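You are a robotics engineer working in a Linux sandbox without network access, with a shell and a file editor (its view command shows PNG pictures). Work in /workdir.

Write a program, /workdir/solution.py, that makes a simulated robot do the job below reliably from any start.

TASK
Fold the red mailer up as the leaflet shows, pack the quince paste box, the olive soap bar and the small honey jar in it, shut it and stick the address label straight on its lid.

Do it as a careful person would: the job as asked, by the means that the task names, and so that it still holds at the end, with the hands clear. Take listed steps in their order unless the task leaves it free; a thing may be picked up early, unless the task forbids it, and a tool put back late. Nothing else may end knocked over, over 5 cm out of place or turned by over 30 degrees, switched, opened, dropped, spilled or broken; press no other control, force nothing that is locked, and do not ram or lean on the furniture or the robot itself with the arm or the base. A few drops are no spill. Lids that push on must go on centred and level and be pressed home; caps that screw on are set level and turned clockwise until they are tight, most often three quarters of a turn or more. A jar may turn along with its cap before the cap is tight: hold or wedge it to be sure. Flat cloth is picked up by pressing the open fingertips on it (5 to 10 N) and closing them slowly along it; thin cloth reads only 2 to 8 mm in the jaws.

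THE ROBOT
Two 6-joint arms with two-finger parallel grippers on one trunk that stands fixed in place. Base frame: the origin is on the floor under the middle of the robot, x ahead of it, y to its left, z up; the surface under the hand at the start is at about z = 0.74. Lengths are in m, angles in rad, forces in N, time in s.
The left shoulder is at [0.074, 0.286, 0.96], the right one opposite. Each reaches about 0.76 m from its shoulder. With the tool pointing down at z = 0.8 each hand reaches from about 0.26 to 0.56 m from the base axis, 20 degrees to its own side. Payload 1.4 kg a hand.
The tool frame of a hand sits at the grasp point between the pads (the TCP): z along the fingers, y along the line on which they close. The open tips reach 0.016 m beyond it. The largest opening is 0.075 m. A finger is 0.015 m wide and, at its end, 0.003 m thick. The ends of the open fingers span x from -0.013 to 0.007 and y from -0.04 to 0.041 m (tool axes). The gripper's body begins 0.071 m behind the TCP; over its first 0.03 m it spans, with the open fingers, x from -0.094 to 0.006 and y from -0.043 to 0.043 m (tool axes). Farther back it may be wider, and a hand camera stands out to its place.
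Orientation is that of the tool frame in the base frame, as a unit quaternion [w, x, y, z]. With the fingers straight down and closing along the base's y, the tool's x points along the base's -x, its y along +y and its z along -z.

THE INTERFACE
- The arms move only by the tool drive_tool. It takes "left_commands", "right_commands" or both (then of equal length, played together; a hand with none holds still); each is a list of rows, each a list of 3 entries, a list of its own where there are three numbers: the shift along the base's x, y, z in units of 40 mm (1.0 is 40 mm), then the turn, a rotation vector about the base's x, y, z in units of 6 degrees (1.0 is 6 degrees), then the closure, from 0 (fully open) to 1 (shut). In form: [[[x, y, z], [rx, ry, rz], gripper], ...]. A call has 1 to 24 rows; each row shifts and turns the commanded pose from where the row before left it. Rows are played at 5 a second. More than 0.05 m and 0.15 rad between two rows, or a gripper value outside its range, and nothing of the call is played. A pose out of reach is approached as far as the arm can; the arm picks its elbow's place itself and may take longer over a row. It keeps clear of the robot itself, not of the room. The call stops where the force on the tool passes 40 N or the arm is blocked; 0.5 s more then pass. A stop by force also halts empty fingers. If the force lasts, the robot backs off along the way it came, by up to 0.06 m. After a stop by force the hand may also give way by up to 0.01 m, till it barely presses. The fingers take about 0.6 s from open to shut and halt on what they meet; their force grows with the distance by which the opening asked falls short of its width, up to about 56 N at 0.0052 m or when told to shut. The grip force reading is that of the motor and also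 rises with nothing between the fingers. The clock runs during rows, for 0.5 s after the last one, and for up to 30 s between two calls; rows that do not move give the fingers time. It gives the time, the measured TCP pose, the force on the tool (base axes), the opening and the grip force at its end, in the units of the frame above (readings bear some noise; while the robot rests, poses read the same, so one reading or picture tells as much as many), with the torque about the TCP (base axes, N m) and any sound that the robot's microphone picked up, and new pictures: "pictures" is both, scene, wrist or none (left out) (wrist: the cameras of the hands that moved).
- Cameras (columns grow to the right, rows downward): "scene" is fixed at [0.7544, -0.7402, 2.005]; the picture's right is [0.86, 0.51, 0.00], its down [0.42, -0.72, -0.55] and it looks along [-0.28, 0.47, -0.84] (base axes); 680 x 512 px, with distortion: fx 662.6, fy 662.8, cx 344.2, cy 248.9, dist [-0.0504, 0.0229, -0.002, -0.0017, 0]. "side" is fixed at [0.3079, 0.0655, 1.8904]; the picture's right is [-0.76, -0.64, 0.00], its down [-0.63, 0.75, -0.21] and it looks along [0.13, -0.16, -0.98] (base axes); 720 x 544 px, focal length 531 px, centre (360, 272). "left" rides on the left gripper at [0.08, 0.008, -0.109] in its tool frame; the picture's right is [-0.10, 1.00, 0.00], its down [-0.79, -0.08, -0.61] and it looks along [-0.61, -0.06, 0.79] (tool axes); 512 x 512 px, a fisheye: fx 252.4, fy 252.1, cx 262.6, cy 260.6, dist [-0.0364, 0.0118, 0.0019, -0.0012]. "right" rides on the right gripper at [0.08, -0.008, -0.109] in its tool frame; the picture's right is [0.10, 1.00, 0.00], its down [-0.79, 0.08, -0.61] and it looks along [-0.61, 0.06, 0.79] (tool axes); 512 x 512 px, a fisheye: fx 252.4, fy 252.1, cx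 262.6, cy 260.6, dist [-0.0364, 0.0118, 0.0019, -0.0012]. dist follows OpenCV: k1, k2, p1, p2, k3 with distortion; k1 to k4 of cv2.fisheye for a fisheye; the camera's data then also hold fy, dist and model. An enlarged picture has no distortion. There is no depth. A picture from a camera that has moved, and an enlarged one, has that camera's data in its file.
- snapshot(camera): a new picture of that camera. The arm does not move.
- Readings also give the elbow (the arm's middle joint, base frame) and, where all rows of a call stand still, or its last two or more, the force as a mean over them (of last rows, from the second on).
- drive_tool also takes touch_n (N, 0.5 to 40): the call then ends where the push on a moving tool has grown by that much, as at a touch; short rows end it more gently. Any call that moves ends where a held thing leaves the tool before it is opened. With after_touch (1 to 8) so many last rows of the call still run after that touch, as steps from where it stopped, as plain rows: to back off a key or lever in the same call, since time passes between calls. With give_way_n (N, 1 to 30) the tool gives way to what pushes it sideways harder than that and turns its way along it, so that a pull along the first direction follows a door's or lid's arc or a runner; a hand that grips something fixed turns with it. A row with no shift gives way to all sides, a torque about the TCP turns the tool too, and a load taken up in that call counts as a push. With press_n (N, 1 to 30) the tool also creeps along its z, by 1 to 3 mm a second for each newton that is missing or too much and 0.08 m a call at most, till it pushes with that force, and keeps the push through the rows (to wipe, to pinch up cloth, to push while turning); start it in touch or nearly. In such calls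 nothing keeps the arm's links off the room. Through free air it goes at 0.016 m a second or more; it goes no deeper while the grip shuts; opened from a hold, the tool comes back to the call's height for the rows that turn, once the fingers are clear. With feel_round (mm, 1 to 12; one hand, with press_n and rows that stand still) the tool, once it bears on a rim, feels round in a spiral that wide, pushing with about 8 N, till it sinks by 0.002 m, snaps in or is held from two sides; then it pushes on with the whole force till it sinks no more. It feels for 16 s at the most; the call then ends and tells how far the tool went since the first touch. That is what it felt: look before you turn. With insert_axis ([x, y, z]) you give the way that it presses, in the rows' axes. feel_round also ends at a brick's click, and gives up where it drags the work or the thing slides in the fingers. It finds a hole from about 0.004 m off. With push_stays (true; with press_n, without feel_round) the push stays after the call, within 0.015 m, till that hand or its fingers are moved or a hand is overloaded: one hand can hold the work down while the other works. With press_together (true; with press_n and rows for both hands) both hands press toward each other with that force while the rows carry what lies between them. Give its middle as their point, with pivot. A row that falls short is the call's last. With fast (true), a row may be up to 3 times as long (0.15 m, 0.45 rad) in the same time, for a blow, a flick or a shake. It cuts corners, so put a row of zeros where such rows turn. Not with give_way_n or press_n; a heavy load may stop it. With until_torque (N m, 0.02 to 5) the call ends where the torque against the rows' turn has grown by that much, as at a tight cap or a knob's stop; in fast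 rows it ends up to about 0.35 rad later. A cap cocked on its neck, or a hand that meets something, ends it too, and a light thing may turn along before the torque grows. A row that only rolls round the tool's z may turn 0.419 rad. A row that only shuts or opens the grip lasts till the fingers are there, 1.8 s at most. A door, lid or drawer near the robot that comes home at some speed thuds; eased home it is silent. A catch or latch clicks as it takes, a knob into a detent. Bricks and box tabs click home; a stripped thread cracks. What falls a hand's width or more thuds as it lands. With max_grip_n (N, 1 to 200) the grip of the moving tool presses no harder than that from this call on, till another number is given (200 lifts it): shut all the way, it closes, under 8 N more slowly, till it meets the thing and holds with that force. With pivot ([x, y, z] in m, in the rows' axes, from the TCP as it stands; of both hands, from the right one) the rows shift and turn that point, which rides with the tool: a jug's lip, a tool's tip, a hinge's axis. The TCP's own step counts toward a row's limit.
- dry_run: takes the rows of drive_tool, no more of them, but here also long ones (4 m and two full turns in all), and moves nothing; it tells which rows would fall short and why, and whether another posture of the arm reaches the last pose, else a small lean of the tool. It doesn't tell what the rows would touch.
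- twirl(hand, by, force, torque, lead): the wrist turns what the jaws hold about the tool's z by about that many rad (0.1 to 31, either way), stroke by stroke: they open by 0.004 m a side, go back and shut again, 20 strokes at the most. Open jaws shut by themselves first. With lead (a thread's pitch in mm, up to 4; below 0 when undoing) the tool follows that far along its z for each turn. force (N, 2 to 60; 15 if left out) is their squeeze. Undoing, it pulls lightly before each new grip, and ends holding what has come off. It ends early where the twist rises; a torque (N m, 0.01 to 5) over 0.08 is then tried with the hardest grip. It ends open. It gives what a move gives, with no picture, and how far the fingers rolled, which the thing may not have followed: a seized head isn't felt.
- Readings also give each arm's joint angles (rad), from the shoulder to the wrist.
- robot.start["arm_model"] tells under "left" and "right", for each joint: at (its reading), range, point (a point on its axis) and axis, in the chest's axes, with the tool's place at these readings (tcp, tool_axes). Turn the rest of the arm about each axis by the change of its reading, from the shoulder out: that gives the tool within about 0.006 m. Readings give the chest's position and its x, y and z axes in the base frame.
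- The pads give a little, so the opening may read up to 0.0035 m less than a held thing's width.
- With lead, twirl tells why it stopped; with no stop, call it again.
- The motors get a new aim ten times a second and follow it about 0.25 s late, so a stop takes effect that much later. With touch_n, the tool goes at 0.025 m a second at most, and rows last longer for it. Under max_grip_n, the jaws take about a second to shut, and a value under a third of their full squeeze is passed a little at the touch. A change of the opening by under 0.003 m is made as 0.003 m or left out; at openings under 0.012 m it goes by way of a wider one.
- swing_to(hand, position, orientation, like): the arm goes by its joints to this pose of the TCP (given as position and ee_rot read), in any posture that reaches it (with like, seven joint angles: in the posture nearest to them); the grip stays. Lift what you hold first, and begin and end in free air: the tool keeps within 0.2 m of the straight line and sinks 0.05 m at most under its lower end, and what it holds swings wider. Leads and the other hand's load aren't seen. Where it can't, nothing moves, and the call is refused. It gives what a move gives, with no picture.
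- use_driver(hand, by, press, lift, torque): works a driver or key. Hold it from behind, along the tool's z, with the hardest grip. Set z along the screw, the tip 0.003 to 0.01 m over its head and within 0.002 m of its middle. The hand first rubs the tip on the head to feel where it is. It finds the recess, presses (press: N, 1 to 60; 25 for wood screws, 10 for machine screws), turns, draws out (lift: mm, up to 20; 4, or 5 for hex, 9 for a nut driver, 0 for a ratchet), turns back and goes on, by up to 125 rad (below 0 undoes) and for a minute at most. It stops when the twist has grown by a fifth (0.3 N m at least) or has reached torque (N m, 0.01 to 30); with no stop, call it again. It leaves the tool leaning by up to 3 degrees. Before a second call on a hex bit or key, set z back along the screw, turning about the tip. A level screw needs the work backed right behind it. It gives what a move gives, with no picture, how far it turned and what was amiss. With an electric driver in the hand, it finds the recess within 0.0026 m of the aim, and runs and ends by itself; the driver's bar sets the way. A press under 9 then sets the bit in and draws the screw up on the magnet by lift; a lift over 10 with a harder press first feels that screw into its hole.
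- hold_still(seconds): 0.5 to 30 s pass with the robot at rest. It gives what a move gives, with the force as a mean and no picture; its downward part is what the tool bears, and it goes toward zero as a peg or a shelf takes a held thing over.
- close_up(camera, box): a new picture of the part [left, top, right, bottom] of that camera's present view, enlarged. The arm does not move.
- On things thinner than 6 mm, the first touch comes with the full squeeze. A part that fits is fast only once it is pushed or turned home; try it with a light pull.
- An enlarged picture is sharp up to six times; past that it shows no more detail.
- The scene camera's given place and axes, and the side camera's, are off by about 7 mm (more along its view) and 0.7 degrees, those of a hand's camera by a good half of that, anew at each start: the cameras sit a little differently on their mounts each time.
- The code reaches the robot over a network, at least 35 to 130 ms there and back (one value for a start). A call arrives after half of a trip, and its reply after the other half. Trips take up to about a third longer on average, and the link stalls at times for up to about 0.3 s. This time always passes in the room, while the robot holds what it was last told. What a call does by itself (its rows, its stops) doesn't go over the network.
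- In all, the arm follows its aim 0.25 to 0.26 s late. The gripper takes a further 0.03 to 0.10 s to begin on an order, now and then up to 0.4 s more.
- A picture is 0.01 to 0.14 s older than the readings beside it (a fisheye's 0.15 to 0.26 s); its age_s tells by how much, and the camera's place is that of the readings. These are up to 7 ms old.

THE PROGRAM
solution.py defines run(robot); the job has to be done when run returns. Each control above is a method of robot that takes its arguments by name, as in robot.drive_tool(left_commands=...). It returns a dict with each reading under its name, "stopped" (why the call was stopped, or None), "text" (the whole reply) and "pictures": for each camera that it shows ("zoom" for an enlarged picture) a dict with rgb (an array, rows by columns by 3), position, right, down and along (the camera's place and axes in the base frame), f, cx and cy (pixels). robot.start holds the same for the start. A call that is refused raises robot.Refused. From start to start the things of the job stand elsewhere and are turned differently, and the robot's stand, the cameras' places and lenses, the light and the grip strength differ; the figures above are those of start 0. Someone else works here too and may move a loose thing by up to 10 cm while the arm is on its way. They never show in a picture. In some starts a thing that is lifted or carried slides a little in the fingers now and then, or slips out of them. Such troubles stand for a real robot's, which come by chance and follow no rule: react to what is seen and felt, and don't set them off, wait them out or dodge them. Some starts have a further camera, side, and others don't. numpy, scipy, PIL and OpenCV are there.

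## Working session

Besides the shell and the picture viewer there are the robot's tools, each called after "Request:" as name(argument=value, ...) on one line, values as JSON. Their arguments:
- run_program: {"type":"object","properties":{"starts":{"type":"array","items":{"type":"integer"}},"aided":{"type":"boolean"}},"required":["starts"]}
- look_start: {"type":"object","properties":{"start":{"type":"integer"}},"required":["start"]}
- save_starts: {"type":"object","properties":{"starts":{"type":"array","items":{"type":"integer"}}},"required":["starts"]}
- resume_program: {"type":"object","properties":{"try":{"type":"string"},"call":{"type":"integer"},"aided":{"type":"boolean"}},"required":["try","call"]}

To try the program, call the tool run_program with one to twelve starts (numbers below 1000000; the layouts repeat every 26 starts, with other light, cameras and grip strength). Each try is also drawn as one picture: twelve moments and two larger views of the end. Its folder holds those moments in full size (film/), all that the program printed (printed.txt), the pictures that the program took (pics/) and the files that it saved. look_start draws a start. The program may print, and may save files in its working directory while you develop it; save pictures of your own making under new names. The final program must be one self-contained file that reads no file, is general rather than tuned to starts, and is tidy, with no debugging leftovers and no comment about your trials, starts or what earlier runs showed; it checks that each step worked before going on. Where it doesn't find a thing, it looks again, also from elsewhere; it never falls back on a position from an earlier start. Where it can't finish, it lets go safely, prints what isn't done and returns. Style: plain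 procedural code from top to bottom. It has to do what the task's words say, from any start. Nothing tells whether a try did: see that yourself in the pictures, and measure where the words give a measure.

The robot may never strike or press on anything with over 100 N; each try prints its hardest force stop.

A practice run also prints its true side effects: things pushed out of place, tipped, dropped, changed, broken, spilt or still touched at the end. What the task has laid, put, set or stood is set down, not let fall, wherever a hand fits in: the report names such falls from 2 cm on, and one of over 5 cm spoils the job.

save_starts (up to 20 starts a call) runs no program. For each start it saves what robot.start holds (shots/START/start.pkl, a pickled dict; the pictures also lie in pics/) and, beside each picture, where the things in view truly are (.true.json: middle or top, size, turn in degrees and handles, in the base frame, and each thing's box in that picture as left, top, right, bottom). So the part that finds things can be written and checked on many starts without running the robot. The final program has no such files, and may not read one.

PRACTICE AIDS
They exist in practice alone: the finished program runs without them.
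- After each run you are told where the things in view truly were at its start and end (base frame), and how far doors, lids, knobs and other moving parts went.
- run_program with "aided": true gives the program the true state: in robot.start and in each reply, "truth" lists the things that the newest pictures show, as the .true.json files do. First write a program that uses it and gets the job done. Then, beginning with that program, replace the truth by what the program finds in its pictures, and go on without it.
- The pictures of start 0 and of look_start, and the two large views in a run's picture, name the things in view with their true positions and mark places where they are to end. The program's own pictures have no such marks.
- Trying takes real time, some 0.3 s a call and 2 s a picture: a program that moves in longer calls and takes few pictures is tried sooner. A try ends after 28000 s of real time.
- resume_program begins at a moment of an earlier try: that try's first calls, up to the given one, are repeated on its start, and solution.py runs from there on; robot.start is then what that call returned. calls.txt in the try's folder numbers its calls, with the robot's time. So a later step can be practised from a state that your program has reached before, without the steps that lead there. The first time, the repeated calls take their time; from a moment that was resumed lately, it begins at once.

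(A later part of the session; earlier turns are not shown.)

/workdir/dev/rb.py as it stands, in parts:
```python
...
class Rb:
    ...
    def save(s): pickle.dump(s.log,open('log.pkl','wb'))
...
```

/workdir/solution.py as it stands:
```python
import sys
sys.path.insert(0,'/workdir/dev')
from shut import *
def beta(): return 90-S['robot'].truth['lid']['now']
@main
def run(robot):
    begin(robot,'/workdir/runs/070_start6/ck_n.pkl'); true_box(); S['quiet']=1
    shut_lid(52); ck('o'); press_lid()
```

Request:
resume_program(try="070_start6", call=317, aided=true)

```text
start 6: the program ran to its end; ended at 734 s after 20 calls; force stops 0; side effects: none; picture: runs/073_start6/film.png
truly, at the start (base frame, m): red mailer middle [0.38, -0.051, 0.741], turned -84.0 degrees; quince paste box middle [0.555, 0.309, 0.749], turned 170.0 degrees; red mailer inside top [0.384, -0.051, 0.743], turned -84.0 degrees; olive soap bar middle [0.338, 0.341, 0.749], turned 68.0 degrees; small honey jar middle [0.404, -0.472, 0.759], turned -104.0 degrees; address label middle [0.532, -0.446, 0.815], turned -114.0 degrees; red mailer left front ear middle [0.276, 0.062, 0.741], turned to -0.0 degrees (shut 90.0, open 0.0); red mailer right inner wall middle [0.4, -0.249, 0.741], turned to 0.0 degrees (shut 90.0, open 0.0); red mailer right wall top middle [0.397, -0.215, 0.741], turned to 0.0 degrees (shut 90.0, open 0.0); red mailer right outer wall middle [0.393, -0.18, 0.741], turned to 0.0 degrees (shut 90.0, open 0.0); red mailer right front ear middle [0.301, -0.182, 0.741], turned to -0.0 degrees (shut 90.0, open 0.0); red mailer left outer wall middle [0.367, 0.078, 0.741], turned to 0.0 degrees (shut 90.0, open 0.0); red mailer left wall top middle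 [0.363, 0.113, 0.741], turned to 0.0 degrees (shut 90.0, open 0.0); red mailer left inner wall middle [0.36, 0.147, 0.741], turned to 0.0 degrees (shut 90.0, open 0.0); red mailer front wall middle [0.288, -0.06, 0.741], turned to 0.0 degrees (shut 90.0, open 0.0); red mailer right back ear middle [0.484, -0.163, 0.741], turned to 0.0 degrees (shut 90.0, open 0.0)
truly, at the end (base frame, m): red mailer middle [0.37, 0.021, 0.741], turned -94.0 degrees; quince paste box middle [0.375, 0.065, 0.752], turned 177.0 degrees; olive soap bar middle [0.35, -0.007, 0.752], turned -93.0 degrees; address label middle [0.532, -0.446, 0.815], turned -114.0 degrees; red mailer back wall middle [0.431, 0.018, 0.773], turned to 91.0 degrees (shut 90.0, open 0.0); red mailer lid middle [0.371, 0.021, 0.802], turned to 91.2 degrees (shut 90.0, open 0.0); red mailer front wall middle [0.308, 0.025, 0.773], turned to 89.3 degrees (shut 90.0, open 0.0); red mailer tuck flap middle [0.311, 0.025, 0.772], turned to 88.4 degrees (shut 90.0, open 0.0); red mailer right back ear middle [0.397, -0.076, 0.771], turned to 89.6 degrees (shut 90.0, open 0.0); red mailer right wall top middle [0.364, -0.074, 0.804], turned to 92.8 degrees (shut 90.0, open 0.0); red mailer left wall top middle [0.376, 0.116, 0.804], turned to 94.6 degrees (shut 90.0, open 0.0); red mailer right lid wing middle [0.365, -0.066, 0.779], turned to 89.0 degrees (shut 90.0, open 0.0); red mailer right inner wall middle [0.364, -0.07, 0.773], turned to 86.6 degrees (shut 90.0, open 0.0); red mailer right outer wall middle [0.364, -0.077, 0.773], turned to 89.6 degrees (shut 90.0, open 0.0); red mailer left lid wing middle [0.376, 0.109, 0.779], turned to 89.0 degrees (shut 90.0, open 0.0); red mailer left inner wall middle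 [0.376, 0.113, 0.773], turned to 84.7 degrees (shut 90.0, open 0.0)
truly, parts that move: red mailer left front ear turns from 90 (shut) to 0 (open) degrees: -0 at the start, -0 to -0 on the way, -0 at the end; red mailer right inner wall turns from 90 (shut) to 0 (open) degrees: 0 at the start, 0 to 86.6 on the way, 86.6 at the end; red mailer right wall top turns from 90 (shut) to 0 (open) degrees: 0 at the start, 0 to 92.8 on the way, 92.8 at the end; red mailer right outer wall turns from 90 (shut) to 0 (open) degrees: 0 at the start, 0 to 89.6 on the way, 89.6 at the end; red mailer right front ear turns from 90 (shut) to 0 (open) degrees: -0 at the start, -0 to -0 on the way, -0 at the end; red mailer left outer wall turns from 90 (shut) to 0 (open) degrees: 0 at the start, 0 to 89.6 on the way, 89.6 at the end; red mailer left wall top turns from 90 (shut) to 0 (open) degrees: 0 at the start, 0 to 94.6 on the way, 94.6 at the end; red mailer left inner wall turns from 90 (shut) to 0 (open) degrees: 0 at the start, 0 to 84.7 on the way, 84.7 at the end
stop [ 5 69 52] e [ 0 -2 -6] w0 lid=38 lw=87 rw=87 tk=60 box[375, 20, 741] y-94 t0 
tuck [-1.  -2.2 -1.7] -3 [ -2 -34 157] e [-1 -2 -2] w48 lid=42 lw=88 rw=88 tk=69 box[375, 20, 741] y-94 t0 
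tuck [-1.3  0.2 -0.3] -3 [ -2 -38 141] e [-2 -1 -2] w45 lid=47 lw=88 rw=88 tk=77 box[375, 20, 741] y-94 t0 
tuck [-2.1  0.8 -0.2] -4 [ -3 -35 129] e [-3 -1 -2] w45 lid=51 lw=88 rw=88 tk=89 box[375, 20, 741] y-94 t0 
tuck [-2.5 -0.7 -1. ] -4 [ -3 -34 120] e [-5 -1 -3] w41 lid=53 lw=88 rw=88 tk=98 box[375, 20, 741] y-94 t0 
tuck [-1.7 -1.  -2.4] -4 [ -3 -31 112] e [-6 -2 -5] w38 lid=57 lw=88 rw=88 tk=109 box[375, 20, 741] y-94 t0 
tuck [-2.4  0.4  0.7] -4 [ -3 -31 111] e [-8 -2 -3] w36 lid=57 lw=88 rw=88 tk=111 box[375, 20, 741] y-94 t0 
tuck [-2.2  4.   2.5] -4 [ -3 -31 100] e [-9  2 -1] w36 lid=62 lw=88 rw=88 tk=116 box[375, 20, 741] y-94 t0 
tuck [-0.6  4.8  4.2] -4 [ -2 -32  90] e [-9  5  3] w36 lid=69 lw=88 rw=88 tk=117 box[375, 20, 741] y-94 t0 
tuck [0.1 2.2 1.6] -4 [ -1 -35  80] e [-9  6  3] w36 lid=75 lw=89 rw=89 tk=115 box[375, 20, 741] y-94 t0 
== ck o call 331 t=696.5 real=33
free [  1 -48  92] e [2 4 0] w51 lid=74 lw=89 rw=89 tk=102 box[373, 20, 741] y-94 t0 
half [ -2 -62  76] e [-1 -4 -5] w60 lid=85 lw=89 rw=89 tk=94 box[370, 21, 741] y-94 t0 
pressed [ -3 -68  64] e [-2 -4 -4] w69 lid=91 lw=89 rw=89 tk=88 box[370, 21, 741] y-94 t0 
done [ -3 -63 139] e [-2  2  1] w70 lid=91 lw=89 rw=89 tk=88 box[370, 21, 741] y-94 t0 
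later [ -1 -62 141] e [0 2 3] w70 lid=91 lw=89 rw=89 tk=88 box[370, 21, 741] y-94 t0 
== ck z call 337 t=734.0 real=69
```

```bash
cd /workdir
cp dev/shut.py dev/shut_ok073.py; python - <<'E'
from PIL import Image
im=Image.open('/workdir/runs/073_start6/film.png'); print(im.size); im.crop((0,600,1280,1000)).save('/workdir/pics/t.png')
E
python - <<'E'
import json,glob
for n in range(20):
    f=sorted(glob.glob(f'/workdir/shots/{n}/pics/*.true.json'))
    T={}
    for x in f:
        d=json.load(open(x)); d=d if isinstance(d,list) else d.get('things',d)
        for t in d: T[t['name']]=t
    if n==0: print({k:v for k,v in T.items() if 'label' in k}); print(T.keys())
    t=T['address label']; print(n,t['centre'],t['yaw'])
E
```

```text
(1280, 1000)
{'address label': {'name': 'address label', 'centre': [0.514, -0.346, 0.815], 'size': [0.06, 0.085, 0.0], 'yaw': -90.0, 'tilt': 0, 'foot_top_z': [0.814, 0.816], 'box': [389, 152, 437, 196]}}
dict_keys(['red mailer', 'quince paste box', 'red mailer inside', 'olive soap bar', 'small honey jar', 'address label', 'red mailer left lid wing', 'red mailer tuck flap', 'red mailer lid', 'red mailer left wall top', 'red mailer left inner wall', 'red mailer left back ear', 'red mailer left outer wall', 'red mailer back wall', 'red mailer right lid wing', 'red mailer left front ear'])
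0 [0.514, -0.346, 0.815] -90.0
1 [0.674, -0.245, 0.815] -92.0
2 [0.626, -0.261, 0.815] -108.0
3 [0.333, -0.383, 0.815] -110.0
4 [0.647, -0.505, 0.815] -54.0
5 [0.41, -0.524, 0.815] -121.0
6 [0.532, -0.446, 0.815] -114.0
7 [0.515, -0.49, 0.815] -86.0
8 [0.378, -0.458, 0.815] -102.0
9 [0.667, -0.373, 0.815] -55.0
10 [0.462, -0.442, 0.815] -67.0
11 [0.344, -0.366, 0.815] -111.0
12 [0.523, -0.316, 0.815] -128.0
13 [0.469, -0.307, 0.815] -66.0
14 [0.49, -0.37, 0.815] -88.0
15 [0.441, -0.369, 0.815] -98.0
16 [0.352, -0.498, 0.815] -105.0
17 [0.552, -0.362, 0.815] -90.0
18 [0.64, -0.295, 0.815] -54.0
19 [0.669, -0.369, 0.815] -63.0
```

View /workdir/pics/t.png

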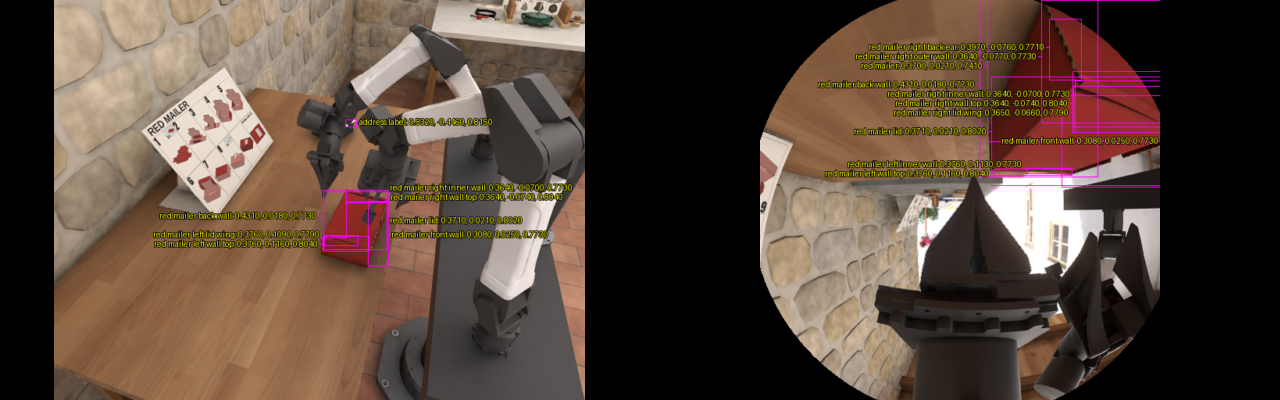

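```bash
cd /workdir; ls; wc -l dev/*.py solution.py; cat dev/core.py
```

```text
dev
geo.py
ov.py
pics
runs
shots
solution.py
start0
    19 dev/b1.py
   298 dev/core.py
     7 dev/d1.py
     7 dev/d2.py
    15 dev/d3.py
    13 dev/d4.py
    11 dev/d5.py
    19 dev/d6.py
    21 dev/d7.py
    55 dev/dbg.py
    37 dev/dry.py
    30 dev/exp_carry.py
    23 dev/exp_walls.py
    38 dev/exp_walls2.py
   256 dev/fold.py
    25 dev/g1.py
    13 dev/g2.py
    15 dev/g3.py
    19 dev/g4.py
    23 dev/g5.py
    11 dev/g6.py
    91 dev/geom.py
    32 dev/kin.py
    28 dev/lay.py
     8 dev/lg.py
     9 dev/mont.py
    35 dev/rb.py
     7 dev/rect.py
    96 dev/shut.py
    96 dev/shut_ok073.py
    90 dev/shut_old1.py
    91 dev/shut_old2.py
    20 dev/t1.py
    17 dev/t2.py
    17 dev/t3.py
    15 dev/t4.py
    33 dev/t5.py
    21 dev/t6.py
    16 dev/t7.py
    57 dev/t8.py
    12 dev/t9.py
    58 dev/vis.py
     8 solution.py
  1812 total
import re

import cv2
import numpy as np
from scipy.ndimage import map_coordinates
from scipy.optimize import least_squares
from scipy.spatial.transform import Rotation

HANDS = ('left', 'right')
TABLE = 0.74
X, Y, Z = np.eye(3)
S = {}


class Trouble(Exception):
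    """The job cannot go on."""


class Balked(Exception):
    """A step did not go as planned and has to be begun again."""


# ---------------------------------------------------------------- geometry

def vec(*parts):
    return np.array(parts, float)


def unit(v):
    return np.asarray(v, float) / np.linalg.norm(v)


def cross(a, b):
    return np.stack([a[..., 1] * b[..., 2] - a[..., 2] * b[..., 1],
                     a[..., 2] * b[..., 0] - a[..., 0] * b[..., 2],
                     a[..., 0] * b[..., 1] - a[..., 1] * b[..., 0]], -1)


def turn(v):
    """Rotation matrix of a rotation vector."""
    return cv2.Rodrigues(np.asarray(v, float))[0]


def turn_of(R):
    return Rotation.from_matrix(R).as_rotvec()


def about(axis, degrees):
    return turn(np.asarray(axis, float) * np.radians(degrees))


def nearest_rotation(M):
    u, _, vt = np.linalg.svd(M)
    return u @ vt


def wrap(degrees, period=360.0):
    return (degrees + period / 2) % period - period / 2


def tool_axes(along, closing):
    """Tool orientation with the fingers along one direction, closing along another."""
    z = unit(along)
    y = unit(closing - z * (z @ closing))
    return np.column_stack([cross(y, z), y, z])


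def down(yaw=0.0, lean=0.0, roll=0.0):
    """Fingers down, the back of the hand toward yaw; lean swings the tips that way, roll to its left."""
    return about(Z, yaw) @ about(X, roll) @ about(Y, -lean) @ np.diag([-1.0, 1.0, -1.0])


# ---------------------------------------------------------------- arm model

JOINTS = [0, 1, 3, 4, 5, 6]
STIFFNESS = vec(80, 80, 80, 10, 10, 10)
BACKLASH = vec(3.6, 1.6, 1.1, 3.9, 4.0, 4.0) * 1e-3
SAG = vec(0, 0.5, 0, 8.0, 8.0, 0) * 1e-3
LAG_UP = vec(6.5, 23, 12.5, 18, 16, 15) * 1e-3
LAG_DOWN = vec(3.5, 20.5, 21, 14, 15, 14) * 1e-3


def new_arm(start, hand):
    model, chest = start['arm_model'][hand], np.array(start['chest position'])
    axes = np.array(model['axis'])[JOINTS]
    low, high = np.array(model['range'])[JOINTS].T
    arm = dict(hand=hand, at=np.array(model['at'])[JOINTS], low=low, high=high,
               points=np.array(model['point'])[JOINTS] + chest,
               axes=axes / np.linalg.norm(axes, axis=1)[:, None],
               tcp=np.array(model['tcp']) + chest, R=nearest_rotation(np.array(model['tool_axes']).T),
               errors=np.zeros(18), way=np.zeros(6), trim=np.zeros(6), grip=0.0, push=np.zeros(3), twist=np.zeros(3),
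               lag_up=LAG_UP.copy(), lag_down=LAG_DOWN.copy())
    arm['aim'] = np.array(start[hand + '_joint angles'])[JOINTS]
    arm['sent'] = arm['aim'].copy()
    arm['goal'] = chain(arm, arm['aim'])[:2]
    return arm


def chain(arm, q):
    """Tool pose, joint points and joint axes of the ideal arm."""
    R, t = np.eye(3), np.zeros(3)
    points, axes = np.empty((6, 3)), np.empty((6, 3))
    for i in range(6):
        points[i], axes[i] = R @ arm['points'][i] + t, R @ arm['axes'][i]
        R = R @ turn(arm['axes'][i] * (q[i] - arm['at'][i]))
        t = points[i] - R @ arm['points'][i]
    return R @ arm['tcp'] + t, R @ arm['R'], points, axes


def true_chain(arm, q, way=None, errors=None):
    """The same for the real arm, with its joint offsets, backlash, sag and mounting error."""
    errors = arm['errors'] if errors is None else errors
    way = arm['way'] if way is None else way
    p, R, points, axes = chain(arm, q)
    weight = (axes * cross(p + R @ vec(-0.044, 0, -0.1) - points, -9.0 * Z)).sum(1)
    p, R, points, axes = chain(arm, q + errors[:6] - BACKLASH * way + SAG * weight)
    B, foot = turn(errors[6:9]), arm['points'][0]
    shift = foot + errors[9:12] - B @ foot
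    return B @ p + shift, B @ R, points @ B.T + shift, axes @ B.T


def solve_joints(arm, p, R, seed=None):
    """Joint readings at which the real tool has this pose, and by how far it is missed."""
    q = (arm['aim'] if seed is None else seed).copy()
    for _ in range(30):
        at, axes_now, points, axes = true_chain(arm, q)
        miss = np.r_[p - at, 0.1 * turn_of(R @ axes_now.T)]
        if np.linalg.norm(miss) < 1e-4:
            break
        J = np.vstack([cross(axes, at - points).T, 0.1 * axes.T])
        free = np.ones(6, bool)
        for _ in range(2):
            step = free * (J.T @ np.linalg.solve((J * free) @ J.T + 2e-5 * np.eye(6), miss))
            free &= ~(((q <= arm['low'] + 0.0301) & (step < 0)) | ((q >= arm['high'] - 0.0301) & (step > 0)))
        moved = np.clip(q + step * min(1.0, 0.4 / (np.abs(step).max() + 1e-9)), arm['low'] + 0.03, arm['high'] - 0.03)
        if np.abs(moved - q).max() < 1e-4:
            break
        q = moved
    return q, np.linalg.norm(miss)


def joints(hand):
    return np.array(S['reading'][hand + '_joint angles'])[JOINTS]


def pose(hand):
    """Where the tool really is."""
    return true_chain(S[hand], joints(hand))[:2]


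def aimed(hand):
    """Where the tool was last told to be."""
    return S[hand]['goal']


def width(hand):
    return S['reading'][hand + '_gripper_width']


def force(hand):
    return np.array(S['reading'].get(hand + '_mean force', S['reading'][hand + '_ft_force']))


# ---------------------------------------------------------------- moving

TIP = vec(-0.002, 0, 0.014)


def order(arm, goal, push, twist):
    """Motor order that brings the tool to a pose against the joints' friction and adds a push and twist there."""
    q, miss = solve_joints(arm, *goal)
    S['miss'] = max(S.get('miss', 0), miss)
    way = np.clip(arm['way'] + (q - arm['aim']) / 0.004, -1, 1)
    arm['trim'] = arm['trim'] * np.exp(-np.abs(q - arm['aim']) / 0.1 - np.abs(way - arm['way']))
    q = q + BACKLASH * (way - arm['way'])
    arm.update(aim=q, way=way, goal=goal, push=push, twist=twist)
    p, _, points, axes = true_chain(arm, q)
    lag = way * np.where(way > 0, arm['lag_up'], arm['lag_down'])
    wanted = q + lag + arm['trim'] + (cross(axes, p - points) @ push + axes @ twist) / STIFFNESS
    return np.clip(wanted, arm['low'] + 0.002, arm['high'] - 0.002)


def send(orders, grips, carrying=False, **options):
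    """Plays joint orders of one or both arms as rows of drive_tool."""
    aims, rows = {hand: [] for hand in orders}, {hand: [] for hand in orders}
    for i in range(len(next(iter(orders.values())))):
        parts = 1
        for hand in orders:
            p0, R0 = chain(S[hand], S[hand]['sent'])[:2]
            p1, R1 = chain(S[hand], orders[hand][i])[:2]
            size = max(np.linalg.norm(p1 - p0) / 0.046, np.linalg.norm(turn_of(R1 @ R0.T)) / 0.14)
            parts = max(parts, int(np.ceil(size)))
        for hand in orders:
            p0, R0 = chain(S[hand], S[hand]['sent'])[:2]
            for q in np.linspace(S[hand]['sent'], orders[hand][i], parts + 1)[1:]:
                p1, R1 = chain(S[hand], q)[:2]
                aims[hand].append(q)
                rows[hand].append([((p1 - p0) / 0.04).tolist(), (np.degrees(turn_of(R1 @ R0.T)) / 6).tolist(),
                                   float(np.clip(grips[hand][i], 0, 1))])
                p0, R0 = p1, R1
            S[hand]['sent'], S[hand]['grip'] = orders[hand][i], grips[hand][i]
    count = len(next(iter(rows.values())))
    for i in range(0, count, 24):
        extra = {key: value for key, value in options.items() if key != 'pictures' or i + 24 >= count}
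        S['reading'] = S['robot'].drive_tool(**{hand + '_commands': rows[hand][i:i + 24] for hand in rows}, **extra)
        stop = S['reading']['stopped'] or ''
        if 'left the tool' in stop and not carrying:
            row = re.search(r'row (\d+)', stop)
            done = min(i + (int(row[1]) if row else 24), count - 1)
            orders = {hand: aims[hand][done:] if hand in aims else [S[hand]['sent']] * (count - done) for hand in HANDS}
            grips = {hand: [r[2] for r in rows[hand][done:]] if hand in rows else [S[hand]['grip']] * (count - done)
                     for hand in HANDS}
            for hand in HANDS:
                S[hand]['sent'] = joints(hand)
            return send(orders, grips, **options)
        if stop or any(hand + ' hand out of reach' in S['reading']['text'] for hand in orders):
            for hand in HANDS if stop else orders:
                start_afresh(hand, told=bool(stop))
            raise Balked('the arm was held up')


def start_afresh(hand, told):
    """After a stop or a row that fell short: makes the measured pose the commanded one."""
    if not told:
        S['reading'] = S['robot'].swing_to(hand=hand, position=S['reading'][hand + '_position'],
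                                           orientation=S['reading'][hand + '_ee_rot'])
    S[hand].update(sent=joints(hand), aim=joints(hand), goal=pose(hand), way=np.zeros(6), trim=np.zeros(6),
                   push=np.zeros(3), twist=np.zeros(3))


def way_point(p=None, R=None, grip=None, push=None, at=TIP, twist=None):
    """Brings the point at (tool axes) to p and pushes with it; what is left out stays as it is."""
    return dict(p=p, R=R, grip=grip, push=push, at=at, twist=twist)


def follow(paths, speed=0.12, rest=1, late=False, **options):
    """Moves one or both tools in step through their way points, in straight lines."""
    orders, grips = {hand: [] for hand in paths}, {hand: [] for hand in paths}
    for i in range(max(len(path) for path in paths.values())):
        legs, count = {}, 1
        for hand, path in paths.items():
            if i >= len(path):
                continue
            arm, at = S[hand], path[i]['at']
            p, R = arm['goal']
            a = dict(p=p + R @ at, R=R, grip=(grips[hand] or [arm['grip']])[-1], push=arm['push'], twist=arm['twist'])
            b = {**a, **{key: value for key, value in path[i].items() if value is not None}}
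            if path[i]['push'] is not None and path[i]['twist'] is None:
                b['twist'] = cross(b['R'] @ at, b['push'])
            legs[hand] = a, b, turn_of(b['R'] @ R.T)
            size = max(np.linalg.norm(b['p'] - a['p']), 0.25 * np.linalg.norm(legs[hand][2]))
            count = max(count, int(np.ceil(max(size / (0.2 * speed), np.linalg.norm(b['push'] - a['push']) / 6) - 0.01)))
        for t in np.arange(1, count + 1) / count:
            for hand in paths:
                if hand not in legs:
                    orders[hand].append((orders[hand] or [S[hand]['sent']])[-1])
                    grips[hand].append((grips[hand] or [S[hand]['grip']])[-1])
                    continue
                a, b, spin = legs[hand]
                now = {key: a[key] + t * (b[key] - a[key]) for key in ('p', 'grip', 'push', 'twist')}
                R = turn(t * spin) @ a['R']
                orders[hand].append(order(S[hand], (now['p'] - R @ b['at'], R), now['push'], now['twist']))
                grips[hand].append(now['grip'])
    for hand in paths:
        orders[hand] += orders[hand][-1:] * rest
        grips[hand] += grips[hand][-1:] * rest
        if late:
            grips[hand] = [S[hand]['grip']] + grips[hand][:-2] + grips[hand][-1:]
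    return send(orders, grips, **options)


def move(hand, p=None, R=None, grip=None, push=None, at=TIP, **options):
    return follow({hand: [way_point(p, R, grip, push, at)]}, **options)


def settle(*hands, within=0.001, tries=3):
    """Takes out what friction has left of the error, in free air."""
    for _ in range(tries):
        orders = {}
        for hand in hands:
            arm = S[hand]
            if np.linalg.norm(pose(hand)[0] - aimed(hand)[0]) < within:
                continue
            error = arm['aim'] - joints(hand)
            back = (np.abs(error) > 0.0025) & (error * arm['way'] < 0)
            arm['trim'] = np.where(back, 0.0, arm['trim'] + error * (error * arm['way'] >= 0))
            arm['way'] = np.where(back, np.sign(error), arm['way'])
            arm['trim'] -= back * 0.15 * arm['way'] * arm['lag_up']
            arm['aim'] = solve_joints(arm, *arm['goal'])[0]
            orders[hand] = [order(arm, arm['goal'], arm['push'], arm['twist'])] * 2
        if not orders:
            return
        send(orders, {hand: [S[hand]['grip']] * 2 for hand in orders})


def tip(hand, at=TIP):
    p, R = pose(hand)
    return p + R @ at
```

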